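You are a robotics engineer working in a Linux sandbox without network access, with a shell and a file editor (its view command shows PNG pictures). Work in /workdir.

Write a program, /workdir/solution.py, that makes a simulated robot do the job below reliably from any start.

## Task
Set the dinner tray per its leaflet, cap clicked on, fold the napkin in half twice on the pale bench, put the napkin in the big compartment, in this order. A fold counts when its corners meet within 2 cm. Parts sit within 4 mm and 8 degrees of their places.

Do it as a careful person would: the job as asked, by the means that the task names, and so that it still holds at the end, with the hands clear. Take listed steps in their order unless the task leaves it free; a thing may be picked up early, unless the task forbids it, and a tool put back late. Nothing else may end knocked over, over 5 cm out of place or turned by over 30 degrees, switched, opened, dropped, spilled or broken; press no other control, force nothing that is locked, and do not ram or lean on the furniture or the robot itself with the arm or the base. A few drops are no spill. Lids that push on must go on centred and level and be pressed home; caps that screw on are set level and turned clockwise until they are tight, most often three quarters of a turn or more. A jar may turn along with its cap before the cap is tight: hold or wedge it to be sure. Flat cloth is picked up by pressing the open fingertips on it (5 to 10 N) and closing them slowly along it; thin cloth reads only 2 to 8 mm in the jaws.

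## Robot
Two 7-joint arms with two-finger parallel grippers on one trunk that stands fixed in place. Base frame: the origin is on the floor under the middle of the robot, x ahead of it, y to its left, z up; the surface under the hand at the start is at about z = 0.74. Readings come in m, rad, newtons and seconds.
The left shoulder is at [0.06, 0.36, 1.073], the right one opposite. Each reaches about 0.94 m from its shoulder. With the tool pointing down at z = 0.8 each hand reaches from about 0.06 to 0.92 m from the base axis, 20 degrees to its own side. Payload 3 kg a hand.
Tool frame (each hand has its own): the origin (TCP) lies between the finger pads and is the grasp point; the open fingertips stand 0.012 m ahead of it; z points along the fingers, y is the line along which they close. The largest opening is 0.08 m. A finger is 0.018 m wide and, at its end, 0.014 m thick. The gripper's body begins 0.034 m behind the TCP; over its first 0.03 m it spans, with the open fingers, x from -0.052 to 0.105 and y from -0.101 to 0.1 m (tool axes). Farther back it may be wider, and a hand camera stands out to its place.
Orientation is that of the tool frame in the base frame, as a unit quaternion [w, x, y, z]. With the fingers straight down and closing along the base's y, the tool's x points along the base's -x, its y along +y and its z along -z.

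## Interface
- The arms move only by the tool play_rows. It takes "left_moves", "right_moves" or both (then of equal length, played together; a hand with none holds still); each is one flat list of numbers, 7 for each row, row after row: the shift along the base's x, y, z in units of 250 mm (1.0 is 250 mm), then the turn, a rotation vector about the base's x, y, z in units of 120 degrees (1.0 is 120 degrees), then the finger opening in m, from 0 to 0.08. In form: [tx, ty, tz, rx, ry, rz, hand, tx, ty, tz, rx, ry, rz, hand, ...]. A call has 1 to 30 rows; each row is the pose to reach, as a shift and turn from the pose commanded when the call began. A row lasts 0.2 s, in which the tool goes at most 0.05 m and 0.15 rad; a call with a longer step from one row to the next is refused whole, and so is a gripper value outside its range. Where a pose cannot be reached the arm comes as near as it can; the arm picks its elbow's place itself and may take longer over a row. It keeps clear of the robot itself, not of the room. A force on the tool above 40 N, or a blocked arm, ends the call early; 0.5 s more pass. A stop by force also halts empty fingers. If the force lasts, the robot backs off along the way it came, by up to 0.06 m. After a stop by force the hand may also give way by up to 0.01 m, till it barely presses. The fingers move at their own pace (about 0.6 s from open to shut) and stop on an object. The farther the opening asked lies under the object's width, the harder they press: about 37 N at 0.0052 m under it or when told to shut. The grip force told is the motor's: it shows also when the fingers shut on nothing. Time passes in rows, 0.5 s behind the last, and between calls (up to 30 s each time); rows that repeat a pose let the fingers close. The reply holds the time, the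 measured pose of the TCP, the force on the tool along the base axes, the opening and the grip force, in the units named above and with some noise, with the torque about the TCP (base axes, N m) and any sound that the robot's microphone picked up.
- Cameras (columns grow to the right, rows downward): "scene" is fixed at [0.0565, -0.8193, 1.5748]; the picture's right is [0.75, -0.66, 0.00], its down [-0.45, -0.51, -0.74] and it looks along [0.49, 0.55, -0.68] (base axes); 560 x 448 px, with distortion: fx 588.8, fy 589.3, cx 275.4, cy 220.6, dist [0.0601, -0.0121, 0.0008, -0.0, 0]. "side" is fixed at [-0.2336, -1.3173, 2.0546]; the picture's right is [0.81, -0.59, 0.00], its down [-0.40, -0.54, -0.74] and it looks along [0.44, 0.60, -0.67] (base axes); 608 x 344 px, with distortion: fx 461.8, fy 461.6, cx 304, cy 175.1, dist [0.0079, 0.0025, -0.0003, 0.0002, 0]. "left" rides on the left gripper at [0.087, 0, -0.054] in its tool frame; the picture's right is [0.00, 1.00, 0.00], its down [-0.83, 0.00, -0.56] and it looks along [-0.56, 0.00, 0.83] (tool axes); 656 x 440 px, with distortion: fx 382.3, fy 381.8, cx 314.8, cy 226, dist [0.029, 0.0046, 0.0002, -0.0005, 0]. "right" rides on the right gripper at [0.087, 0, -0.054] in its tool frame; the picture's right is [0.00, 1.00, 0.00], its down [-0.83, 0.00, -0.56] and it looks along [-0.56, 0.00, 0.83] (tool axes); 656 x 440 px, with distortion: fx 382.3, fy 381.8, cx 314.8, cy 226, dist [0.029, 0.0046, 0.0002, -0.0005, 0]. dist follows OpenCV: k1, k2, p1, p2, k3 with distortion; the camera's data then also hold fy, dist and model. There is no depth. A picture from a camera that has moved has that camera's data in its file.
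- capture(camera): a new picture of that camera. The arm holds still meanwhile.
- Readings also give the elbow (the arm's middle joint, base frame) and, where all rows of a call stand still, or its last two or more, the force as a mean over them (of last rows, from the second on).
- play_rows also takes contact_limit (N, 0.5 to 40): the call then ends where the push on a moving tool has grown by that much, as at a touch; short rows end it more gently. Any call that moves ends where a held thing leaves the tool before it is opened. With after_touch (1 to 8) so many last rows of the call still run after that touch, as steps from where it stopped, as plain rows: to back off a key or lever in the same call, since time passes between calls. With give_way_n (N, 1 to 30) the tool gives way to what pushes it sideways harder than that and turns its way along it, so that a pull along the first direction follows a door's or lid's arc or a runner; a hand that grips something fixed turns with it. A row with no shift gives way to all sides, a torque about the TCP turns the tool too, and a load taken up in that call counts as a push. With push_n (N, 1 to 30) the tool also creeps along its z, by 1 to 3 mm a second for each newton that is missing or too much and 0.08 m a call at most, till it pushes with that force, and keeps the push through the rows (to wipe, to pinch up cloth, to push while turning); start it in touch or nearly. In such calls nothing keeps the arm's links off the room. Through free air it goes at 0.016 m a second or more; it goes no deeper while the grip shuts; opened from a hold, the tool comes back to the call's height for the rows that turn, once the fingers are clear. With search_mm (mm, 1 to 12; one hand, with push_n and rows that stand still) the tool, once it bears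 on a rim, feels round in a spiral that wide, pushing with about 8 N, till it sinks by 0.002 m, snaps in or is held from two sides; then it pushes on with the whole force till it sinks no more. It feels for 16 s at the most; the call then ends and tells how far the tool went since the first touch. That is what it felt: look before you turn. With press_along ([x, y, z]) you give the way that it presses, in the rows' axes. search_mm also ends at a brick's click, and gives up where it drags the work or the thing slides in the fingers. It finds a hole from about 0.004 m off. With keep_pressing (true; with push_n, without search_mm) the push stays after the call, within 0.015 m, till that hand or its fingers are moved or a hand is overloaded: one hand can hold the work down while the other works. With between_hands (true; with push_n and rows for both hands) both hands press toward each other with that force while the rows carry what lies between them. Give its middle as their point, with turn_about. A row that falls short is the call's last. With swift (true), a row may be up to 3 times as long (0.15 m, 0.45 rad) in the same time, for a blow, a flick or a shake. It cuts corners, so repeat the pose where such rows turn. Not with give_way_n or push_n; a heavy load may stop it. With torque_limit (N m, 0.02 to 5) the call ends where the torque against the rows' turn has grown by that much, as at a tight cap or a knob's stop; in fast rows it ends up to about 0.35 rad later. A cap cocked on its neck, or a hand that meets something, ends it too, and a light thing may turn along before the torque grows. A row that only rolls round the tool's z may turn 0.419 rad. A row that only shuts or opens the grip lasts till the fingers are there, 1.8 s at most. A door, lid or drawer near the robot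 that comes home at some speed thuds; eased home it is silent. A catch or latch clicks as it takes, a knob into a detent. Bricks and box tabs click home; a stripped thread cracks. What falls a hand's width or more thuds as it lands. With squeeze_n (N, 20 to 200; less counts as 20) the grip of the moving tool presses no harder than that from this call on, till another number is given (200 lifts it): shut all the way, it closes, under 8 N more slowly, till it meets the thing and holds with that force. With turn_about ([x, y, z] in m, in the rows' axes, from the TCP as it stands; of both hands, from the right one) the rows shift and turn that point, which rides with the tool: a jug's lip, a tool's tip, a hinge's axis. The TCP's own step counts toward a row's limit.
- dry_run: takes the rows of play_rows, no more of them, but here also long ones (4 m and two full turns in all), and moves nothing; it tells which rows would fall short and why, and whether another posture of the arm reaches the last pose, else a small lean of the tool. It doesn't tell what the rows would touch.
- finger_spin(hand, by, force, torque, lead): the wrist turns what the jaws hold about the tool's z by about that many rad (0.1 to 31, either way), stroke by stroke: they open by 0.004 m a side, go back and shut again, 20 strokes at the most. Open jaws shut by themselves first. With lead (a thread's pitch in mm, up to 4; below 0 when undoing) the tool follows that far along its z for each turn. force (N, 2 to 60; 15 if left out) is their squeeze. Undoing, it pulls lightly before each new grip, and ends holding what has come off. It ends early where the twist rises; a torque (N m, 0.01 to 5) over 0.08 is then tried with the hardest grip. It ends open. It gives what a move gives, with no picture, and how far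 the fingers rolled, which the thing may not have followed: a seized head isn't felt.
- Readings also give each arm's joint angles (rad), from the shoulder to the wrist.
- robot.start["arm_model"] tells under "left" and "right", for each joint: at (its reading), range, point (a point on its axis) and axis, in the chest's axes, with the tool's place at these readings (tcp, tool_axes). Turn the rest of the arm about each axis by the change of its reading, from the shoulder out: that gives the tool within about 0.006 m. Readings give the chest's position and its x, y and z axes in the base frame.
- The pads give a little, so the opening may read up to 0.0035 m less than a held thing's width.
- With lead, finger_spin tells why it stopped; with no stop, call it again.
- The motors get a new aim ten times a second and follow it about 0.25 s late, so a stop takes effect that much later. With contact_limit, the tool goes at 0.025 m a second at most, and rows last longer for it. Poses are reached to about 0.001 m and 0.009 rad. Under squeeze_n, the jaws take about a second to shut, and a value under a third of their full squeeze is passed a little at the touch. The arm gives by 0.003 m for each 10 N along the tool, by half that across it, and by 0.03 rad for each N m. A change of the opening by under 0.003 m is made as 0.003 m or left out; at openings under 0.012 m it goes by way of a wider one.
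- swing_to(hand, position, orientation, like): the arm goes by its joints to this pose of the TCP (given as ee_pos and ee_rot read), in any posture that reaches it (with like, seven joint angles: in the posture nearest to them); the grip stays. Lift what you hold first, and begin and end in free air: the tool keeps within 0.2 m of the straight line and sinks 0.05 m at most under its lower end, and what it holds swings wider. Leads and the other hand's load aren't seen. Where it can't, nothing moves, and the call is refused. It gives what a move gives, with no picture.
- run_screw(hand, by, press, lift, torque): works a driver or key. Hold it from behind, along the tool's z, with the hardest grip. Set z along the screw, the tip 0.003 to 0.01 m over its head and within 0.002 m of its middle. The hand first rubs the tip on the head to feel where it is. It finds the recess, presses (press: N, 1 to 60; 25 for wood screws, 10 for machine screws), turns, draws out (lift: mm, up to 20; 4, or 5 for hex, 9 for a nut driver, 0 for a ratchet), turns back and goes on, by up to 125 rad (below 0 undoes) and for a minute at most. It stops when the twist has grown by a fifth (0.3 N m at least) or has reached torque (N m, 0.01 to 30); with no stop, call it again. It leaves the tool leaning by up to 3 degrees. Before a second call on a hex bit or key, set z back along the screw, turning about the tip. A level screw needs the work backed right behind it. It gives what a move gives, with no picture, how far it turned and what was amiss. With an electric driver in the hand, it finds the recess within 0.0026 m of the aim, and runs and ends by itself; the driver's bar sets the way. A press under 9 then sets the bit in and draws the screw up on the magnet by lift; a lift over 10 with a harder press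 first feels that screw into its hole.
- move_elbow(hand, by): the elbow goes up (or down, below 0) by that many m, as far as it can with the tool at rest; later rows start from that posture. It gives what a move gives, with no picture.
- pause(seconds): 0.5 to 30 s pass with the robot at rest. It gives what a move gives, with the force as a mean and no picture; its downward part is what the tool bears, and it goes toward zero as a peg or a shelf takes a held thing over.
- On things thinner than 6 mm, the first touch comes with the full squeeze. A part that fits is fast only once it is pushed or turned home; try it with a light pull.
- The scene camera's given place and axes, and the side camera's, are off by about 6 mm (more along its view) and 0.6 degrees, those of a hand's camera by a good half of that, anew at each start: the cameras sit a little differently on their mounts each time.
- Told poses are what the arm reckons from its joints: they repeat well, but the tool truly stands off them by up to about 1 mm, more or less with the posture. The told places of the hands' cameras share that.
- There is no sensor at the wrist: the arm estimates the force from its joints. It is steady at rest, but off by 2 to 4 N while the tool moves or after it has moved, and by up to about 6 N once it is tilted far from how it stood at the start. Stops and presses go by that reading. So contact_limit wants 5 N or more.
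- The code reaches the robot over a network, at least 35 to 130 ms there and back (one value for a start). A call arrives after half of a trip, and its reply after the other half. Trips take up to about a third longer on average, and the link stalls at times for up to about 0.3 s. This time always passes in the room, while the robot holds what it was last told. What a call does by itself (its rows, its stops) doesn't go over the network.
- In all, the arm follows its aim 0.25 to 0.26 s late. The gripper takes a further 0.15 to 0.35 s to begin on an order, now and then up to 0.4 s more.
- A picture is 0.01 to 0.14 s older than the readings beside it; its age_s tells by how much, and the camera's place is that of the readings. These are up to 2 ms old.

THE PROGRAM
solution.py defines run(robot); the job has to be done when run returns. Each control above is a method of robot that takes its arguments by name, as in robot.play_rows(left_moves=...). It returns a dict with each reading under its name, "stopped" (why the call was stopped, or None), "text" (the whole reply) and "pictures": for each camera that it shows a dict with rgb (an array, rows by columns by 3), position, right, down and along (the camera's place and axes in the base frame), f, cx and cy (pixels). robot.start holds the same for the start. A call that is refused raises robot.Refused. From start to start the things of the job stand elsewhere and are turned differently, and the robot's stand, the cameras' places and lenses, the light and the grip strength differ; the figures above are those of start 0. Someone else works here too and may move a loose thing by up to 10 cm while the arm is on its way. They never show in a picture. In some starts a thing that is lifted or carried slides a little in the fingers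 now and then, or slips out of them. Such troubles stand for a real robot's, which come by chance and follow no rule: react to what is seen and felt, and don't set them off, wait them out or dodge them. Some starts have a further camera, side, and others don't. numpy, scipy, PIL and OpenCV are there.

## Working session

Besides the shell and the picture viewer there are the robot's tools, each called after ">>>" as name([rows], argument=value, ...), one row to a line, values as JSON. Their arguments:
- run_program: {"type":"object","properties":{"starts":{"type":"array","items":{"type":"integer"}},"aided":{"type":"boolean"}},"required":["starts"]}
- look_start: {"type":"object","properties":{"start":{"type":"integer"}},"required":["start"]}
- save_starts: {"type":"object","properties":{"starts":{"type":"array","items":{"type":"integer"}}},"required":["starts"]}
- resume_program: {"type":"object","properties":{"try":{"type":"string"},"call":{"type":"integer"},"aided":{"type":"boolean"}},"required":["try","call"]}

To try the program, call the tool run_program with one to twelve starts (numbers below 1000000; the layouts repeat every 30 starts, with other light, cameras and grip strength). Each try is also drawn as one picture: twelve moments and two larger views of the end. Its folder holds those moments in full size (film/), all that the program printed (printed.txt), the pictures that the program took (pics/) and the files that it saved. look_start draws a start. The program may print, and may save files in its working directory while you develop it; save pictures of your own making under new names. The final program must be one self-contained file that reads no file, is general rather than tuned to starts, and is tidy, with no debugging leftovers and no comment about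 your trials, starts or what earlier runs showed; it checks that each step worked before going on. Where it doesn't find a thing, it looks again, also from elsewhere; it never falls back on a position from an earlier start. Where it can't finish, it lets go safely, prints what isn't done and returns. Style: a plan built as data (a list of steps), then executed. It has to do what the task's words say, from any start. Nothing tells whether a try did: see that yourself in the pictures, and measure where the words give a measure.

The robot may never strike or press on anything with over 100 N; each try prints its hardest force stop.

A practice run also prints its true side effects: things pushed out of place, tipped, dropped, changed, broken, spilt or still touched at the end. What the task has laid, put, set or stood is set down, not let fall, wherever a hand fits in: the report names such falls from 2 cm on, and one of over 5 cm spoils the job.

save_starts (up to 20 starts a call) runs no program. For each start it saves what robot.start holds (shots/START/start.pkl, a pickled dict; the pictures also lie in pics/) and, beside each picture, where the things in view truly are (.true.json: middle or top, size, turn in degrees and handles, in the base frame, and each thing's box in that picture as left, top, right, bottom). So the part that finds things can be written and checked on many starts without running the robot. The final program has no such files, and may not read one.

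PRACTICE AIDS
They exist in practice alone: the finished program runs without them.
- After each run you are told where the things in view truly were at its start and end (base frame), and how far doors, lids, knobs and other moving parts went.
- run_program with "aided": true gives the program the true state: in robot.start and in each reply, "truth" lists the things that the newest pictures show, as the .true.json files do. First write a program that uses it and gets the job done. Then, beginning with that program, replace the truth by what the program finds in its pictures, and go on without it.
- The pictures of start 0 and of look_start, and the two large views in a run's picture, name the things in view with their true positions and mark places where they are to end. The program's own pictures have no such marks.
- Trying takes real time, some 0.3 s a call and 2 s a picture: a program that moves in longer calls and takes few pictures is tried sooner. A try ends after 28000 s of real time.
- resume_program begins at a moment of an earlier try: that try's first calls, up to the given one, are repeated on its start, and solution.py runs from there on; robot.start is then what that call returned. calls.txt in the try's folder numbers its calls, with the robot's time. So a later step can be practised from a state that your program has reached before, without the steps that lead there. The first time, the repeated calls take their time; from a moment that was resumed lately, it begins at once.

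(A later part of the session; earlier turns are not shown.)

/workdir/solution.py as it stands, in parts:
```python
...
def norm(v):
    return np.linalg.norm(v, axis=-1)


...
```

>>> run_program(starts=[300,301,302,303,304,305,306,307,308,309,310,311])

```text
start 300: the program ran to its end; ended at 717 s after 291 calls; force stops 0; side effects: none; picture: runs/118_start300/film.png
truly, at the start (base frame, m): tea cup middle [0.459, 0.168, 0.78], turned -90.0 degrees; dipping dish middle [0.459, 0.086, 0.757], turned -90.0 degrees; vinegar flask middle [0.459, 0.01, 0.779], turned -90.0 degrees; tea cup lid middle [0.537, 0.128, 0.758], turned -90.0 degrees; walnut chopstick middle [0.37, 0.088, 0.759], turned -90.0 degrees; walnut chopstick middle [0.404, 0.088, 0.759], turned -90.0 degrees; flask cap middle [0.537, 0.038, 0.754], turned -90.0 degrees; napkin middle [0.672, 0.264, 0.757], its own corners [[0.613, 0.327, 0.741], [0.594, 0.187, 0.741], [0.751, 0.198, 0.741], [0.734, 0.344, 0.741]], 25% lying open; pale bench top [0.696, -0.25, 0.74], turned -90.0 degrees; big compartment top [0.576, -0.525, 0.745], turned -90.0 degrees; grey prep tray middle [0.462, 0.088, 0.748], turned -90.0 degrees; bamboo peg middle [0.509, 0.525, 0.791], turned -90.0 degrees; bamboo peg middle [0.553, 0.525, 0.791], turned -90.0 degrees; bamboo peg middle [0.465, 0.525, 0.791], turned -90.0 degrees; bamboo peg middle [0.597, 0.525, 0.791], turned -90.0 degrees; dinner tray leaflet middle [0.873, -0.265, 0.873], turned -94.0 degrees
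truly, at the end (base frame, m): tea cup middle [0.43, -0.45, 0.781], turned -90.0 degrees; dipping dish middle [0.43, -0.526, 0.758], turned -49.0 degrees; vinegar flask middle [0.43, -0.602, 0.78], turned -89.0 degrees; tea cup lid middle [0.43, -0.45, 0.825], turned -85.0 degrees; walnut chopstick middle [0.37, -0.526, 0.757], turned -90.0 degrees; walnut chopstick middle [0.381, -0.524, 0.757], turned -90.0 degrees; flask cap middle [0.43, -0.602, 0.816], turned -22.0 degrees; napkin middle [0.579, -0.533, 0.753], its own corners [[0.499, -0.457, 0.746], [0.504, -0.464, 0.746], [0.504, -0.46, 0.757], [0.502, -0.457, 0.758]], 23% lying open; pale bench top [0.696, -0.25, 0.74], turned -90.0 degrees; big compartment top [0.578, -0.525, 0.745], turned -90.0 degrees; dinner tray middle [0.523, -0.525, 0.748], turned -90.0 degrees; bamboo peg middle [0.465, 0.525, 0.791], turned -90.0 degrees; bamboo peg middle [0.509, 0.525, 0.791], turned -90.0 degrees; bamboo peg middle [0.465, 0.57, 0.791], turned -90.0 degrees; bamboo peg middle [0.553, 0.525, 0.791], turned -90.0 degrees; bamboo peg middle [0.509, 0.57, 0.791], turned -90.0 degrees
stand the vinegar flask in its well: the vinegar flask does not go into its seat
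The job is done.

start 301: the program ran to its end; ended at 651 s after 261 calls; force stops 0; side effects: none; picture: runs/118_start301/film.png
truly, at the start (base frame, m): tea cup middle [0.444, 0.179, 0.78], turned -92.0 degrees; dipping dish middle [0.441, 0.097, 0.757], turned -92.0 degrees; vinegar flask middle [0.439, 0.021, 0.779], turned -92.0 degrees; tea cup lid middle [0.52, 0.137, 0.758], turned -92.0 degrees; walnut chopstick middle [0.352, 0.102, 0.759], turned -92.0 degrees; walnut chopstick middle [0.386, 0.101, 0.759], turned -92.0 degrees; flask cap middle [0.518, 0.047, 0.754], turned -92.0 degrees; napkin middle [0.672, 0.265, 0.757], its own corners [[0.613, 0.327, 0.741], [0.594, 0.187, 0.741], [0.751, 0.199, 0.741], [0.734, 0.344, 0.741]], 25% lying open; pale bench top [0.696, -0.25, 0.74], turned -90.0 degrees; big compartment top [0.576, -0.525, 0.745], turned -90.0 degrees; bamboo peg middle [0.553, 0.525, 0.791], turned -90.0 degrees; bamboo peg middle [0.509, 0.525, 0.791], turned -90.0 degrees; bamboo peg middle [0.597, 0.525, 0.791], turned -90.0 degrees; bamboo peg middle [0.465, 0.525, 0.791], turned -90.0 degrees; grey prep tray middle [0.444, 0.099, 0.748], turned -92.0 degrees; bamboo peg middle [0.553, 0.57, 0.791], turned -90.0 degrees
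truly, at the end (base frame, m): tea cup middle [0.429, -0.451, 0.781], turned -91.0 degrees; dipping dish middle [0.429, -0.525, 0.758], turned -127.0 degrees; vinegar flask middle [0.429, -0.599, 0.78], turned -92.0 degrees; tea cup lid middle [0.429, -0.451, 0.825], turned -92.0 degrees; walnut chopstick middle [0.368, -0.525, 0.757], turned -90.0 degrees; walnut chopstick middle [0.379, -0.525, 0.757], turned -90.0 degrees; flask cap middle [0.429, -0.599, 0.816], turned -157.0 degrees; napkin middle [0.576, -0.527, 0.75], its own corners [[0.493, -0.444, 0.749], [0.5, -0.447, 0.748], [0.501, -0.464, 0.755], [0.49, -0.468, 0.746]], 26% lying open; pale bench top [0.696, -0.25, 0.74], turned -90.0 degrees; big compartment top [0.576, -0.525, 0.745], turned -90.0 degrees; dinner tray middle [0.521, -0.525, 0.748], turned -90.0 degrees; dinner tray leaflet middle [0.876, -0.371, 0.873], turned -92.0 degrees; bamboo peg middle [0.465, 0.525, 0.791], turned -90.0 degrees; bamboo peg middle [0.509, 0.525, 0.791], turned -90.0 degrees; bamboo peg middle [0.553, 0.525, 0.791], turned -90.0 degrees; bamboo peg middle [0.509, 0.57, 0.791], turned -90.0 degrees
The job is done.

start 302: the program ran to its end; ended at 714 s after 295 calls; force stops 0; side effects: none; picture: runs/118_start302/film.png
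truly, at the start (base frame, m): tea cup middle [0.449, 0.182, 0.78], turned -95.0 degrees; dipping dish middle [0.442, 0.1, 0.757], turned -95.0 degrees; vinegar flask middle [0.435, 0.024, 0.779], turned -95.0 degrees; tea cup lid middle [0.523, 0.135, 0.758], turned -95.0 degrees; walnut chopstick middle [0.353, 0.11, 0.759], turned -95.0 degrees; walnut chopstick middle [0.387, 0.107, 0.759], turned -95.0 degrees; flask cap middle [0.515, 0.045, 0.754], turned -95.0 degrees; napkin middle [0.672, 0.265, 0.757], its own corners [[0.613, 0.327, 0.741], [0.594, 0.187, 0.741], [0.751, 0.199, 0.741], [0.734, 0.344, 0.741]], 25% lying open; pale bench top [0.696, -0.25, 0.74], turned -90.0 degrees; big compartment top [0.576, -0.525, 0.745], turned -90.0 degrees; dinner tray leaflet middle [0.768, -0.142, 0.873], turned -82.0 degrees; grey prep tray middle [0.445, 0.102, 0.748], turned -95.0 degrees; bamboo peg middle [0.509, 0.525, 0.791], turned -90.0 degrees; bamboo peg middle [0.553, 0.525, 0.791], turned -90.0 degrees; bamboo peg middle [0.465, 0.525, 0.791], turned -90.0 degrees; dinner tray middle [0.521, -0.525, 0.748], turned -90.0 degrees
truly, at the end (base frame, m): tea cup middle [0.429, -0.451, 0.781], turned -95.0 degrees; dipping dish middle [0.43, -0.526, 0.758], turned -131.0 degrees; vinegar flask middle [0.429, -0.6, 0.78], turned -95.0 degrees; tea cup lid middle [0.429, -0.451, 0.825], turned -95.0 degrees; walnut chopstick middle [0.368, -0.524, 0.757], turned -90.0 degrees; walnut chopstick middle [0.383, -0.526, 0.757], turned -90.0 degrees; flask cap middle [0.429, -0.6, 0.816], turned -155.0 degrees; napkin middle [0.575, -0.535, 0.751], its own corners [[0.495, -0.46, 0.746], [0.5, -0.471, 0.746], [0.503, -0.455, 0.749], [0.5, -0.45, 0.748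]], 26% lying open; pale bench top [0.696, -0.25, 0.74], turned -90.0 degrees; big compartment top [0.578, -0.525, 0.745], turned -90.0 degrees; dinner tray middle [0.523, -0.525, 0.748], turned -90.0 degrees; bamboo peg middle [0.465, 0.525, 0.791], turned -90.0 degrees; bamboo peg middle [0.509, 0.525, 0.791], turned -90.0 degrees; bamboo peg middle [0.465, 0.57, 0.791], turned -90.0 degrees; bamboo peg middle [0.553, 0.525, 0.791], turned -90.0 degrees; bamboo peg middle [0.509, 0.57, 0.791], turned -90.0 degrees
The job is done.

start 303: the program ran to its end; ended at 665 s after 267 calls; force stops 0; side effects: none; picture: runs/118_start303/film.png
truly, at the start (base frame, m): tea cup middle [0.434, 0.193, 0.78], turned -90.0 degrees; dipping dish middle [0.434, 0.111, 0.757], turned -90.0 degrees; vinegar flask middle [0.433, 0.035, 0.779], turned -90.0 degrees; tea cup lid middle [0.512, 0.152, 0.758], turned -90.0 degrees; walnut chopstick middle [0.345, 0.113, 0.759], turned -90.0 degrees; walnut chopstick middle [0.379, 0.113, 0.759], turned -90.0 degrees; flask cap middle [0.512, 0.062, 0.754], turned -90.0 degrees; napkin middle [0.672, 0.264, 0.757], its own corners [[0.613, 0.327, 0.741], [0.594, 0.187, 0.741], [0.751, 0.198, 0.741], [0.734, 0.344, 0.741]], 25% lying open; pale bench top [0.696, -0.25, 0.74], turned -90.0 degrees; big compartment top [0.576, -0.525, 0.745], turned -90.0 degrees; dinner tray leaflet middle [0.826, -0.26, 0.873], turned -95.0 degrees; bamboo peg middle [0.597, 0.525, 0.791], turned -90.0 degrees; bamboo peg middle [0.553, 0.525, 0.791], turned -90.0 degrees; bamboo peg middle [0.509, 0.525, 0.791], turned -90.0 degrees; chopstick cup middle [0.686, 0.548, 0.79], turned -90.0 degrees; bamboo peg middle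 [0.597, 0.57, 0.791], turned -90.0 degrees
truly, at the end (base frame, m): tea cup middle [0.429, -0.45, 0.781], turned -91.0 degrees; dipping dish middle [0.428, -0.525, 0.758], turned -50.0 degrees; vinegar flask middle [0.427, -0.6, 0.78], turned -90.0 degrees; tea cup lid middle [0.429, -0.45, 0.825], turned -91.0 degrees; walnut chopstick middle [0.367, -0.524, 0.757], turned -90.0 degrees; walnut chopstick middle [0.379, -0.525, 0.757], turned -90.0 degrees; flask cap middle [0.427, -0.6, 0.816], turned -40.0 degrees; napkin middle [0.579, -0.532, 0.749], its own corners [[0.505, -0.447, 0.748], [0.511, -0.451, 0.747], [0.517, -0.452, 0.757], [0.514, -0.447, 0.757]], 26% lying open; pale bench top [0.696, -0.25, 0.74], turned -90.0 degrees; big compartment top [0.576, -0.525, 0.745], turned -90.0 degrees; dinner tray middle [0.521, -0.525, 0.748], turned -90.0 degrees; bamboo peg middle [0.465, 0.525, 0.791], turned -90.0 degrees; bamboo peg middle [0.509, 0.525, 0.791], turned -90.0 degrees; bamboo peg middle [0.465, 0.57, 0.791], turned -90.0 degrees; bamboo peg middle [0.553, 0.525, 0.791], turned -90.0 degrees; bamboo peg middle [0.509, 0.57, 0.791], turned -90.0 degrees
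The job is done.

start 304: the program ran to its end; ended at 650 s after 260 calls; force stops 0; side effects: none; picture: runs/118_start304/film.png
truly, at the start (base frame, m): tea cup middle [0.45, 0.17, 0.78], turned -92.0 degrees; dipping dish middle [0.447, 0.088, 0.757], turned -92.0 degrees; vinegar flask middle [0.444, 0.012, 0.779], turned -92.0 degrees; tea cup lid middle [0.526, 0.127, 0.758], turned -92.0 degrees; walnut chopstick middle [0.358, 0.093, 0.759], turned -92.0 degrees; walnut chopstick middle [0.392, 0.092, 0.759], turned -92.0 degrees; flask cap middle [0.523, 0.037, 0.754], turned -92.0 degrees; napkin middle [0.672, 0.265, 0.757], its own corners [[0.613, 0.327, 0.741], [0.594, 0.187, 0.741], [0.751, 0.199, 0.741], [0.734, 0.344, 0.741]], 25% lying open; pale bench top [0.696, -0.25, 0.74], turned -90.0 degrees; big compartment top [0.576, -0.525, 0.745], turned -90.0 degrees; dinner tray leaflet middle [0.847, -0.306, 0.873], turned -97.0 degrees; grey prep tray middle [0.45, 0.09, 0.748], turned -92.0 degrees; dinner tray middle [0.521, -0.525, 0.748], turned -90.0 degrees; bamboo peg middle [0.553, 0.525, 0.791], turned -90.0 degrees; bamboo peg middle [0.597, 0.525, 0.791], turned -90.0 degrees; bamboo peg middle [0.509, 0.525, 0.791], turned -90.0 degrees
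truly, at the end (base frame, m): tea cup middle [0.428, -0.451, 0.781], turned -92.0 degrees; dipping dish middle [0.429, -0.525, 0.758], turned -52.0 degrees; vinegar flask middle [0.429, -0.601, 0.78], turned -92.0 degrees; tea cup lid middle [0.428, -0.451, 0.825], turned -92.0 degrees; walnut chopstick middle [0.368, -0.524, 0.757], turned -90.0 degrees; walnut chopstick middle [0.381, -0.525, 0.757], turned -90.0 degrees; flask cap middle [0.429, -0.601, 0.816], turned -157.0 degrees; napkin middle [0.581, -0.53, 0.75], its own corners [[0.514, -0.442, 0.752], [0.52, -0.449, 0.747], [0.515, -0.45, 0.757], [0.508, -0.449, 0.752]], 26% lying open; pale bench top [0.696, -0.25, 0.74], turned -90.0 degrees; big compartment top [0.577, -0.525, 0.745], turned -90.0 degrees; dinner tray middle [0.522, -0.525, 0.748], turned -90.0 degrees; bamboo peg middle [0.465, 0.525, 0.791], turned -90.0 degrees; bamboo peg middle [0.509, 0.525, 0.791], turned -90.0 degrees; bamboo peg middle [0.465, 0.57, 0.791], turned -90.0 degrees; dinner tray leaflet middle [0.847, -0.306, 0.873], turned -97.0 degrees; bamboo peg middle [0.553, 0.525, 0.791], turned -90.0 degrees
The job is done.

start 305: the program ran to its end; ended at 644 s after 262 calls; force stops 0; side effects: none; picture: runs/118_start305/film.png
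truly, at the start (base frame, m): tea cup middle [0.445, 0.169, 0.78], turned -91.0 degrees; dipping dish middle [0.443, 0.087, 0.757], turned -91.0 degrees; vinegar flask middle [0.442, 0.011, 0.779], turned -91.0 degrees; tea cup lid middle [0.522, 0.128, 0.758], turned -91.0 degrees; walnut chopstick middle [0.355, 0.09, 0.759], turned -91.0 degrees; walnut chopstick middle [0.389, 0.09, 0.759], turned -91.0 degrees; flask cap middle [0.521, 0.038, 0.754], turned -91.0 degrees; napkin middle [0.672, 0.265, 0.757], its own corners [[0.613, 0.327, 0.741], [0.594, 0.187, 0.741], [0.751, 0.199, 0.741], [0.734, 0.344, 0.741]], 25% lying open; pale bench top [0.696, -0.25, 0.74], turned -90.0 degrees; big compartment top [0.576, -0.525, 0.745], turned -90.0 degrees; dinner tray leaflet middle [0.857, -0.282, 0.873], turned -105.0 degrees; grey prep tray middle [0.447, 0.089, 0.748], turned -91.0 degrees; bamboo peg middle [0.465, 0.525, 0.791], turned -90.0 degrees; bamboo peg middle [0.509, 0.525, 0.791], turned -90.0 degrees; bamboo peg middle [0.553, 0.525, 0.791], turned -90.0 degrees; bamboo peg middle [0.597, 0.525, 0.791], turned -90.0 degrees
truly, at the end (base frame, m): tea cup middle [0.428, -0.451, 0.781], turned -91.0 degrees; dipping dish middle [0.429, -0.525, 0.758], turned -51.0 degrees; vinegar flask middle [0.429, -0.601, 0.78], turned -92.0 degrees; tea cup lid middle [0.428, -0.45, 0.825], turned -92.0 degrees; walnut chopstick middle [0.366, -0.525, 0.757], turned -90.0 degrees; walnut chopstick middle [0.379, -0.525, 0.757], turned -90.0 degrees; flask cap middle [0.429, -0.601, 0.816], turned -27.0 degrees; napkin middle [0.586, -0.528, 0.752], its own corners [[0.522, -0.435, 0.747], [0.526, -0.442, 0.746], [0.529, -0.446, 0.753], [0.525, -0.439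, 0.755]], 24% lying open; pale bench top [0.696, -0.25, 0.74], turned -90.0 degrees; big compartment top [0.576, -0.525, 0.745], turned -90.0 degrees; dinner tray middle [0.521, -0.525, 0.748], turned -90.0 degrees; bamboo peg middle [0.465, 0.525, 0.791], turned -90.0 degrees; bamboo peg middle [0.509, 0.525, 0.791], turned -90.0 degrees; bamboo peg middle [0.465, 0.57, 0.791], turned -90.0 degrees; bamboo peg middle [0.553, 0.525, 0.791], turned -90.0 degrees; bamboo peg middle [0.509, 0.57, 0.791], turned -90.0 degrees
The job is done.

start 306: the program ran to its end; ended at 631 s after 260 calls; force stops 0; side effects: none; picture: runs/118_start306/film.png
truly, at the start (base frame, m): tea cup middle [0.442, 0.18, 0.78], turned -86.0 degrees; dipping dish middle [0.449, 0.098, 0.757], turned -86.0 degrees; vinegar flask middle [0.455, 0.022, 0.779], turned -86.0 degrees; tea cup lid middle [0.523, 0.146, 0.758], turned -86.0 degrees; walnut chopstick middle [0.36, 0.093, 0.759], turned -86.0 degrees; walnut chopstick middle [0.394, 0.096, 0.759], turned -86.0 degrees; flask cap middle [0.53, 0.056, 0.754], turned -86.0 degrees; napkin middle [0.672, 0.264, 0.757], its own corners [[0.613, 0.327, 0.741], [0.594, 0.187, 0.741], [0.751, 0.198, 0.741], [0.734, 0.344, 0.741]], 25% lying open; pale bench top [0.696, -0.25, 0.74], turned -90.0 degrees; big compartment top [0.576, -0.525, 0.745], turned -90.0 degrees; grey prep tray middle [0.452, 0.1, 0.748], turned -86.0 degrees; dinner tray leaflet middle [0.823, -0.161, 0.873], turned -88.0 degrees; bamboo peg middle [0.597, 0.525, 0.791], turned -90.0 degrees; bamboo peg middle [0.553, 0.525, 0.791], turned -90.0 degrees; bamboo peg middle [0.509, 0.525, 0.791], turned -90.0 degrees; bamboo peg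 middle [0.465, 0.525, 0.791], turned -90.0 degrees
truly, at the end (base frame, m): tea cup middle [0.43, -0.45, 0.781], turned -86.0 degrees; dipping dish middle [0.43, -0.526, 0.758], turned -49.0 degrees; vinegar flask middle [0.431, -0.6, 0.78], turned -85.0 degrees; tea cup lid middle [0.429, -0.45, 0.825], turned -85.0 degrees; walnut chopstick middle [0.369, -0.525, 0.757], turned -90.0 degrees; walnut chopstick middle [0.382, -0.525, 0.757], turned -90.0 degrees; flask cap middle [0.431, -0.6, 0.816], turned -25.0 degrees; napkin middle [0.586, -0.531, 0.751], its own corners [[0.506, -0.445, 0.749], [0.512, -0.453, 0.747], [0.524, -0.451, 0.753], [0.517, -0.452, 0.755]], 24% lying open; pale bench top [0.696, -0.25, 0.74], turned -90.0 degrees; big compartment top [0.577, -0.525, 0.745], turned -90.0 degrees; dinner tray middle [0.522, -0.525, 0.748], turned -90.0 degrees; bamboo peg middle [0.465, 0.525, 0.791], turned -90.0 degrees; bamboo peg middle [0.509, 0.525, 0.791], turned -90.0 degrees; bamboo peg middle [0.465, 0.57, 0.791], turned -90.0 degrees; bamboo peg middle [0.553, 0.525, 0.791], turned -90.0 degrees; bamboo peg middle [0.509, 0.57, 0.791], turned -90.0 degrees
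The job is done.

start 307: the program ran to its end; ended at 659 s after 262 calls; force stops 0; side effects: none; picture: runs/118_start307/film.png
truly, at the start (base frame, m): tea cup middle [0.453, 0.169, 0.78], turned -91.0 degrees; dipping dish middle [0.451, 0.087, 0.757], turned -91.0 degrees; vinegar flask middle [0.449, 0.011, 0.779], turned -91.0 degrees; tea cup lid middle [0.53, 0.127, 0.758], turned -91.0 degrees; walnut chopstick middle [0.362, 0.091, 0.759], turned -91.0 degrees; walnut chopstick middle [0.396, 0.09, 0.759], turned -91.0 degrees; flask cap middle [0.528, 0.037, 0.754], turned -91.0 degrees; napkin middle [0.672, 0.264, 0.757], its own corners [[0.613, 0.327, 0.741], [0.594, 0.187, 0.741], [0.751, 0.198, 0.741], [0.734, 0.344, 0.741]], 25% lying open; pale bench top [0.696, -0.25, 0.74], turned -90.0 degrees; big compartment top [0.576, -0.525, 0.745], turned -90.0 degrees; dinner tray leaflet middle [0.846, -0.253, 0.873], turned -84.0 degrees; grey prep tray middle [0.454, 0.089, 0.748], turned -91.0 degrees; dinner tray middle [0.521, -0.525, 0.748], turned -90.0 degrees; bamboo peg middle [0.509, 0.525, 0.791], turned -90.0 degrees; bamboo peg middle [0.553, 0.525, 0.791], turned -90.0 degrees; bamboo peg middle [0.465, 0.525, 0.791], turned -90.0 degrees
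truly, at the end (base frame, m): tea cup middle [0.427, -0.451, 0.781], turned -85.0 degrees; dipping dish middle [0.428, -0.525, 0.758], turned -51.0 degrees; vinegar flask middle [0.429, -0.601, 0.78], turned -91.0 degrees; tea cup lid middle [0.427, -0.451, 0.825], turned -91.0 degrees; walnut chopstick middle [0.365, -0.526, 0.757], turned -90.0 degrees; walnut chopstick middle [0.377, -0.525, 0.757], turned -90.0 degrees; flask cap middle [0.429, -0.601, 0.816], turned -26.0 degrees; napkin middle [0.578, -0.532, 0.749], its own corners [[0.507, -0.449, 0.746], [0.511, -0.452, 0.746], [0.519, -0.448, 0.757], [0.515, -0.444, 0.756]], 27% lying open; pale bench top [0.696, -0.25, 0.74], turned -90.0 degrees; big compartment top [0.576, -0.525, 0.745], turned -90.0 degrees; dinner tray middle [0.521, -0.525, 0.748], turned -90.0 degrees; bamboo peg middle [0.465, 0.525, 0.791], turned -90.0 degrees; bamboo peg middle [0.509, 0.525, 0.791], turned -90.0 degrees; bamboo peg middle [0.465, 0.57, 0.791], turned -90.0 degrees; bamboo peg middle [0.553, 0.525, 0.791], turned -90.0 degrees; bamboo peg middle [0.509, 0.57, 0.791], turned -90.0 degrees
The job is done.

start 308: the program ran to its end; ended at 690 s after 272 calls; force stops 0; side effects: none; picture: runs/118_start308/film.png
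truly, at the start (base frame, m): tea cup middle [0.448, 0.187, 0.78], turned -91.0 degrees; dipping dish middle [0.447, 0.105, 0.757], turned -91.0 degrees; vinegar flask middle [0.447, 0.029, 0.779], turned -91.0 degrees; tea cup lid middle [0.526, 0.146, 0.758], turned -91.0 degrees; walnut chopstick middle [0.358, 0.108, 0.759], turned -91.0 degrees; walnut chopstick middle [0.392, 0.108, 0.759], turned -91.0 degrees; flask cap middle [0.525, 0.056, 0.754], turned -91.0 degrees; napkin middle [0.672, 0.265, 0.757], its own corners [[0.613, 0.327, 0.741], [0.594, 0.187, 0.741], [0.751, 0.199, 0.741], [0.734, 0.344, 0.741]], 25% lying open; pale bench top [0.696, -0.25, 0.74], turned -90.0 degrees; big compartment top [0.576, -0.525, 0.745], turned -90.0 degrees; dinner tray leaflet middle [0.857, -0.216, 0.873], turned -100.0 degrees; grey prep tray middle [0.45, 0.107, 0.748], turned -91.0 degrees; bamboo peg middle [0.553, 0.525, 0.791], turned -90.0 degrees; bamboo peg middle [0.597, 0.525, 0.791], turned -90.0 degrees; bamboo peg middle [0.509, 0.525, 0.791], turned -90.0 degrees; dinner tray middle [0.521, -0.525, 0.748], turned -90.0 degrees
truly, at the end (base frame, m): tea cup middle [0.427, -0.45, 0.781], turned -89.0 degrees; dipping dish middle [0.428, -0.525, 0.758], turned -50.0 degrees; vinegar flask middle [0.43, -0.601, 0.78], turned -87.0 degrees; tea cup lid middle [0.427, -0.45, 0.825], turned -91.0 degrees; walnut chopstick middle [0.367, -0.526, 0.757], turned -90.0 degrees; walnut chopstick middle [0.378, -0.526, 0.757], turned -90.0 degrees; flask cap middle [0.43, -0.601, 0.816], turned -21.0 degrees; napkin middle [0.576, -0.527, 0.751], its own corners [[0.501, -0.445, 0.747], [0.506, -0.453, 0.746], [0.503, -0.451, 0.753], [0.505, -0.443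, 0.752]], 26% lying open; pale bench top [0.696, -0.25, 0.74], turned -90.0 degrees; big compartment top [0.576, -0.525, 0.745], turned -90.0 degrees; dinner tray middle [0.521, -0.525, 0.748], turned -90.0 degrees; bamboo peg middle [0.465, 0.525, 0.791], turned -90.0 degrees; bamboo peg middle [0.509, 0.525, 0.791], turned -90.0 degrees; bamboo peg middle [0.465, 0.57, 0.791], turned -90.0 degrees; bamboo peg middle [0.553, 0.525, 0.791], turned -90.0 degrees; bamboo peg middle [0.509, 0.57, 0.791], turned -90.0 degrees
The job is done.

start 309: the program ran to its end; ended at 677 s after 269 calls; force stops 0; side effects: none; picture: runs/118_start309/film.png
truly, at the start (base frame, m): tea cup middle [0.429, 0.186, 0.78], turned -89.0 degrees; dipping dish middle [0.43, 0.104, 0.757], turned -89.0 degrees; vinegar flask middle [0.431, 0.028, 0.779], turned -89.0 degrees; tea cup lid middle [0.507, 0.147, 0.758], turned -89.0 degrees; walnut chopstick middle [0.341, 0.105, 0.759], turned -89.0 degrees; walnut chopstick middle [0.375, 0.105, 0.759], turned -89.0 degrees; flask cap middle [0.508, 0.057, 0.754], turned -89.0 degrees; napkin middle [0.672, 0.265, 0.757], its own corners [[0.613, 0.327, 0.741], [0.594, 0.187, 0.741], [0.751, 0.199, 0.741], [0.734, 0.344, 0.741]], 25% lying open; pale bench top [0.696, -0.25, 0.74], turned -90.0 degrees; big compartment top [0.576, -0.525, 0.745], turned -90.0 degrees; grey prep tray middle [0.433, 0.106, 0.748], turned -89.0 degrees; dinner tray leaflet middle [0.87, -0.243, 0.873], turned -84.0 degrees; bamboo peg middle [0.553, 0.525, 0.791], turned -90.0 degrees; bamboo peg middle [0.509, 0.525, 0.791], turned -90.0 degrees; bamboo peg middle [0.597, 0.525, 0.791], turned -90.0 degrees; bamboo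 peg middle [0.465, 0.525, 0.791], turned -90.0 degrees
truly, at the end (base frame, m): tea cup middle [0.43, -0.452, 0.781], turned -90.0 degrees; dipping dish middle [0.43, -0.526, 0.758], turned -48.0 degrees; vinegar flask middle [0.43, -0.602, 0.78], turned -87.0 degrees; tea cup lid middle [0.43, -0.452, 0.825], turned -94.0 degrees; walnut chopstick middle [0.37, -0.526, 0.757], turned -90.0 degrees; walnut chopstick middle [0.38, -0.524, 0.757], turned -90.0 degrees; flask cap middle [0.43, -0.602, 0.816], turned -22.0 degrees; napkin middle [0.581, -0.533, 0.75], its own corners [[0.516, -0.446, 0.746], [0.521, -0.452, 0.746], [0.523, -0.441, 0.751], [0.518, -0.44, 0.752]], 27% lying open; pale bench top [0.696, -0.25, 0.74], turned -90.0 degrees; big compartment top [0.577, -0.526, 0.745], turned -90.0 degrees; dinner tray middle [0.522, -0.526, 0.748], turned -90.0 degrees; bamboo peg middle [0.465, 0.525, 0.791], turned -90.0 degrees; bamboo peg middle [0.509, 0.525, 0.791], turned -90.0 degrees; bamboo peg middle [0.465, 0.57, 0.791], turned -90.0 degrees; bamboo peg middle [0.553, 0.525, 0.791], turned -90.0 degrees; bamboo peg middle [0.509, 0.57, 0.791], turned -90.0 degrees
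put the lid on the cup: the fingers missed the tea cup lid
The job is done.

start 310: the program ran to its end; ended at 824 s after 333 calls; force stops 0; side effects: none; picture: runs/118_start310/film.png
truly, at the start (base frame, m): tea cup middle [0.456, 0.187, 0.78], turned -95.0 degrees; dipping dish middle [0.448, 0.105, 0.757], turned -95.0 degrees; vinegar flask middle [0.441, 0.03, 0.779], turned -95.0 degrees; tea cup lid middle [0.53, 0.14, 0.758], turned -95.0 degrees; walnut chopstick middle [0.36, 0.116, 0.759], turned -95.0 degrees; walnut chopstick middle [0.394, 0.112, 0.759], turned -95.0 degrees; flask cap middle [0.521, 0.05, 0.754], turned -95.0 degrees; napkin middle [0.672, 0.265, 0.757], its own corners [[0.613, 0.327, 0.741], [0.594, 0.187, 0.741], [0.751, 0.199, 0.741], [0.734, 0.344, 0.741]], 25% lying open; pale bench top [0.696, -0.25, 0.74], turned -90.0 degrees; big compartment top [0.576, -0.525, 0.745], turned -90.0 degrees; grey prep tray middle [0.451, 0.107, 0.748], turned -95.0 degrees; dinner tray leaflet middle [0.864, -0.34, 0.873], turned -99.0 degrees; bamboo peg middle [0.509, 0.525, 0.791], turned -90.0 degrees; bamboo peg middle [0.465, 0.525, 0.791], turned -90.0 degrees
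truly, at the end (base frame, m): tea cup middle [0.43, -0.45, 0.781], turned -96.0 degrees; dipping dish middle [0.429, -0.526, 0.758], turned -132.0 degrees; vinegar flask middle [0.431, -0.601, 0.78], turned -95.0 degrees; tea cup lid middle [0.43, -0.45, 0.825], turned -94.0 degrees; walnut chopstick middle [0.37, -0.526, 0.757], turned -90.0 degrees; walnut chopstick middle [0.381, -0.527, 0.757], turned -90.0 degrees; flask cap middle [0.431, -0.601, 0.816], turned -155.0 degrees; napkin middle [0.579, -0.531, 0.751], its own corners [[0.513, -0.453, 0.747], [0.517, -0.454, 0.746], [0.514, -0.444, 0.754], [0.51, -0.444, 0.754]], 26% lying open; pale bench top [0.696, -0.25, 0.74], turned -90.0 degrees; big compartment top [0.577, -0.526, 0.745], turned -90.0 degrees; dinner tray middle [0.522, -0.526, 0.748], turned -90.0 degrees; bamboo peg middle [0.465, 0.525, 0.791], turned -90.0 degrees; dinner tray leaflet middle [0.864, -0.34, 0.873], turned -99.0 degrees; bamboo peg middle [0.509, 0.525, 0.791], turned -90.0 degrees; bamboo peg middle [0.465, 0.57, 0.791], turned -90.0 degrees; bamboo peg middle [0.553, 0.525, 0.791], turned -90.0 degrees
The job is done.

start 311: the program ran to its end; ended at 800 s after 322 calls; force stops 0; side effects: none; picture: runs/118_start311/film.png
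truly, at the start (base frame, m): tea cup middle [0.459, 0.198, 0.78], turned -90.0 degrees; dipping dish middle [0.46, 0.116, 0.757], turned -90.0 degrees; vinegar flask middle [0.46, 0.04, 0.779], turned -90.0 degrees; tea cup lid middle [0.537, 0.159, 0.758], turned -90.0 degrees; walnut chopstick middle [0.371, 0.117, 0.759], turned -90.0 degrees; walnut chopstick middle [0.405, 0.117, 0.759], turned -90.0 degrees; flask cap middle [0.538, 0.069, 0.754], turned -90.0 degrees; napkin middle [0.672, 0.265, 0.757], its own corners [[0.613, 0.327, 0.741], [0.594, 0.187, 0.741], [0.751, 0.199, 0.741], [0.734, 0.344, 0.741]], 25% lying open; pale bench top [0.696, -0.25, 0.74], turned -90.0 degrees; big compartment top [0.576, -0.525, 0.745], turned -90.0 degrees; dinner tray leaflet middle [0.86, -0.252, 0.873], turned -79.0 degrees; grey prep tray middle [0.463, 0.118, 0.748], turned -90.0 degrees; bamboo peg middle [0.509, 0.525, 0.791], turned -90.0 degrees; bamboo peg middle [0.553, 0.525, 0.791], turned -90.0 degrees; bamboo peg middle [0.597, 0.525, 0.791], turned -90.0 degrees; bamboo peg middle [0.597, 0.57, 0.791], turned -90.0 degrees
truly, at the end (base frame, m): tea cup middle [0.427, -0.449, 0.781], turned -88.0 degrees; dipping dish middle [0.429, -0.524, 0.758], turned -48.0 degrees; vinegar flask middle [0.429, -0.6, 0.78], turned -88.0 degrees; tea cup lid middle [0.428, -0.449, 0.825], turned -89.0 degrees; walnut chopstick middle [0.366, -0.525, 0.757], turned -90.0 degrees; walnut chopstick middle [0.378, -0.524, 0.757], turned -89.0 degrees; flask cap middle [0.429, -0.6, 0.816], turned -22.0 degrees; napkin middle [0.58, -0.529, 0.749], its own corners [[0.509, -0.447, 0.748], [0.515, -0.45, 0.746], [0.514, -0.446, 0.754], [0.513, -0.443, 0.754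]], 26% lying open; pale bench top [0.696, -0.25, 0.74], turned -90.0 degrees; big compartment top [0.576, -0.524, 0.745], turned -90.0 degrees; dinner tray middle [0.521, -0.524, 0.748], turned -90.0 degrees; bamboo peg middle [0.465, 0.525, 0.791], turned -90.0 degrees; bamboo peg middle [0.509, 0.525, 0.791], turned -90.0 degrees; bamboo peg middle [0.465, 0.57, 0.791], turned -90.0 degrees; bamboo peg middle [0.553, 0.525, 0.791], turned -90.0 degrees; bamboo peg middle [0.509, 0.57, 0.791], turned -90.0 degrees
The job is done.
```

```bash
cd /workdir; ls runs/118_start301 runs/118_start301/film; cp solution.py variant/clean_118.py; cp -r src /tmp/src_118; cat > tools/gaps.py <<'E'
import sys,itertools,numpy as np,re
for line in sys.stdin:
    if not line.strip(): continue
    s,rest=line.split(None,1); C=np.array(eval(rest))*1000
    d={f'{i}{j}':np.linalg.norm(C[i]-C[j]) for i,j in itertools.combinations(range(4),2)}
    h={f'{i}{j}':np.linalg.norm(C[i,:2]-C[j,:2]) for i,j in itertools.combinations(range(4),2)}
    print(s,'max3d',round(max(d.values()),1),'max2d',round(max(h.values()),1),{k:round(v) for k,v in d.items()},'c1',(C[1]-C[0]).round(),'c2',(C[2]-C[0]).round(),'c3',(C[3]-C[0]).round())
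E
python3 tools/gaps.py <<'E'
300 [[0.499, -0.457, 0.746], [0.504, -0.464, 0.746], [0.504, -0.46, 0.757], [0.502, -0.457, 0.758]]
301 [[0.493, -0.444, 0.749], [0.5, -0.447, 0.748], [0.501, -0.464, 0.755], [0.49, -0.468, 0.746]]
302 [[0.495, -0.46, 0.746], [0.5, -0.471, 0.746], [0.503, -0.455, 0.749], [0.5, -0.45, 0.748]]
303 [[0.505, -0.447, 0.748], [0.511, -0.451, 0.747], [0.517, -0.452, 0.757], [0.514, -0.447, 0.757]]
304 [[0.514, -0.442, 0.752], [0.52, -0.449, 0.747], [0.515, -0.45, 0.757], [0.508, -0.449, 0.752]]
305 [[0.522, -0.435, 0.747], [0.526, -0.442, 0.746], [0.529, -0.446, 0.753], [0.525, -0.439, 0.755]]
306 [[0.506, -0.445, 0.749], [0.512, -0.453, 0.747], [0.524, -0.451, 0.753], [0.517, -0.452, 0.755]]
307 [[0.507, -0.449, 0.746], [0.511, -0.452, 0.746], [0.519, -0.448, 0.757], [0.515, -0.444, 0.756]]
308 [[0.501, -0.445, 0.747], [0.506, -0.453, 0.746], [0.503, -0.451, 0.753], [0.505, -0.443, 0.752]]
309 [[0.516, -0.446, 0.746], [0.521, -0.452, 0.746], [0.523, -0.441, 0.751], [0.518, -0.44, 0.752]]
310 [[0.513, -0.453, 0.747], [0.517, -0.454, 0.746], [0.514, -0.444, 0.754], [0.51, -0.444, 0.754]]
311 [[0.509, -0.447, 0.748], [0.515, -0.45, 0.746], [0.514, -0.446, 0.754], [0.513, -0.443, 0.754]]
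E
```

```text
runs/118_start301:
calls.txt
film
film.png
pics
printed.txt
solution.py

runs/118_start301/film:
00_0s.png
01_25s.png
02_60s.png
03_88s.png
04_126s.png
05_173s.png
06_217s.png
07_276s.png
08_348s.png
09_435s.png
10_540s.png
11_651s.png
300 max3d 14.0 max2d 8.6 {'01': 9, '02': 12, '03': 12, '12': 12, '13': 14, '23': 4} c1 [ 5. -7.  0.] c2 [ 5. -3. 11.] c3 [ 3.  0. 12.]
301 max3d 24.4 max2d 24.2 {'01': 8, '02': 22, '03': 24, '12': 18, '13': 23, '23': 15} c1 [ 7. -3. -1.] c2 [  8. -20.   6.] c3 [ -3. -24.  -3.]
302 max3d 21.1 max2d 21.0 {'01': 12, '02': 10, '03': 11, '12': 17, '13': 21, '23': 6} c1 [  5. -11.   0.] c2 [8. 5. 3.] c3 [ 5. 10.  2.]
303 max3d 15.8 max2d 13.0 {'01': 7, '02': 16, '03': 13, '12': 12, '13': 11, '23': 6} c1 [ 6. -4. -1.] c2 [12. -5.  9.] c3 [9. 0. 9.]
304 max3d 13.0 max2d 12.0 {'01': 10, '02': 9, '03': 9, '12': 11, '13': 13, '23': 9} c1 [ 6. -7. -5.] c2 [ 1. -8.  5.] c3 [-6. -7.  0.]
305 max3d 14.4 max2d 13.0 {'01': 8, '02': 14, '03': 9, '12': 9, '13': 10, '23': 8} c1 [ 4. -7. -1.] c2 [  7. -11.   6.] c3 [ 3. -4.  8.]
306 max3d 19.4 max2d 19.0 {'01': 10, '02': 19, '03': 14, '12': 14, '13': 9, '23': 7} c1 [ 6. -8. -2.] c2 [18. -6.  4.] c3 [11. -7.  6.]
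307 max3d 16.3 max2d 12.0 {'01': 5, '02': 16, '03': 14, '12': 14, '13': 13, '23': 6} c1 [ 4. -3.  0.] c2 [12.  1. 11.] c3 [ 8.  5. 10.]
308 max3d 11.7 max2d 10.0 {'01': 9, '02': 9, '03': 7, '12': 8, '13': 12, '23': 8} c1 [ 5. -8. -1.] c2 [ 2. -6.  6.] c3 [4. 2. 5.]
309 max3d 13.7 max2d 12.4 {'01': 8, '02': 10, '03': 9, '12': 12, '13': 14, '23': 5} c1 [ 5. -6.  0.] c2 [7. 5. 5.] c3 [2. 6. 6.]
310 max3d 14.6 max2d 12.2 {'01': 4, '02': 11, '03': 12, '12': 13, '13': 15, '23': 4} c1 [ 4. -1. -1.] c2 [1. 9. 7.] c3 [-3.  9.  7.]
311 max3d 10.8 max2d 7.3 {'01': 7, '02': 8, '03': 8, '12': 9, '13': 11, '23': 3} c1 [ 6. -3. -2.] c2 [5. 1. 6.] c3 [4. 4. 6.]cp: cannot stat 'variant/clean_118.py': Not a directory
```

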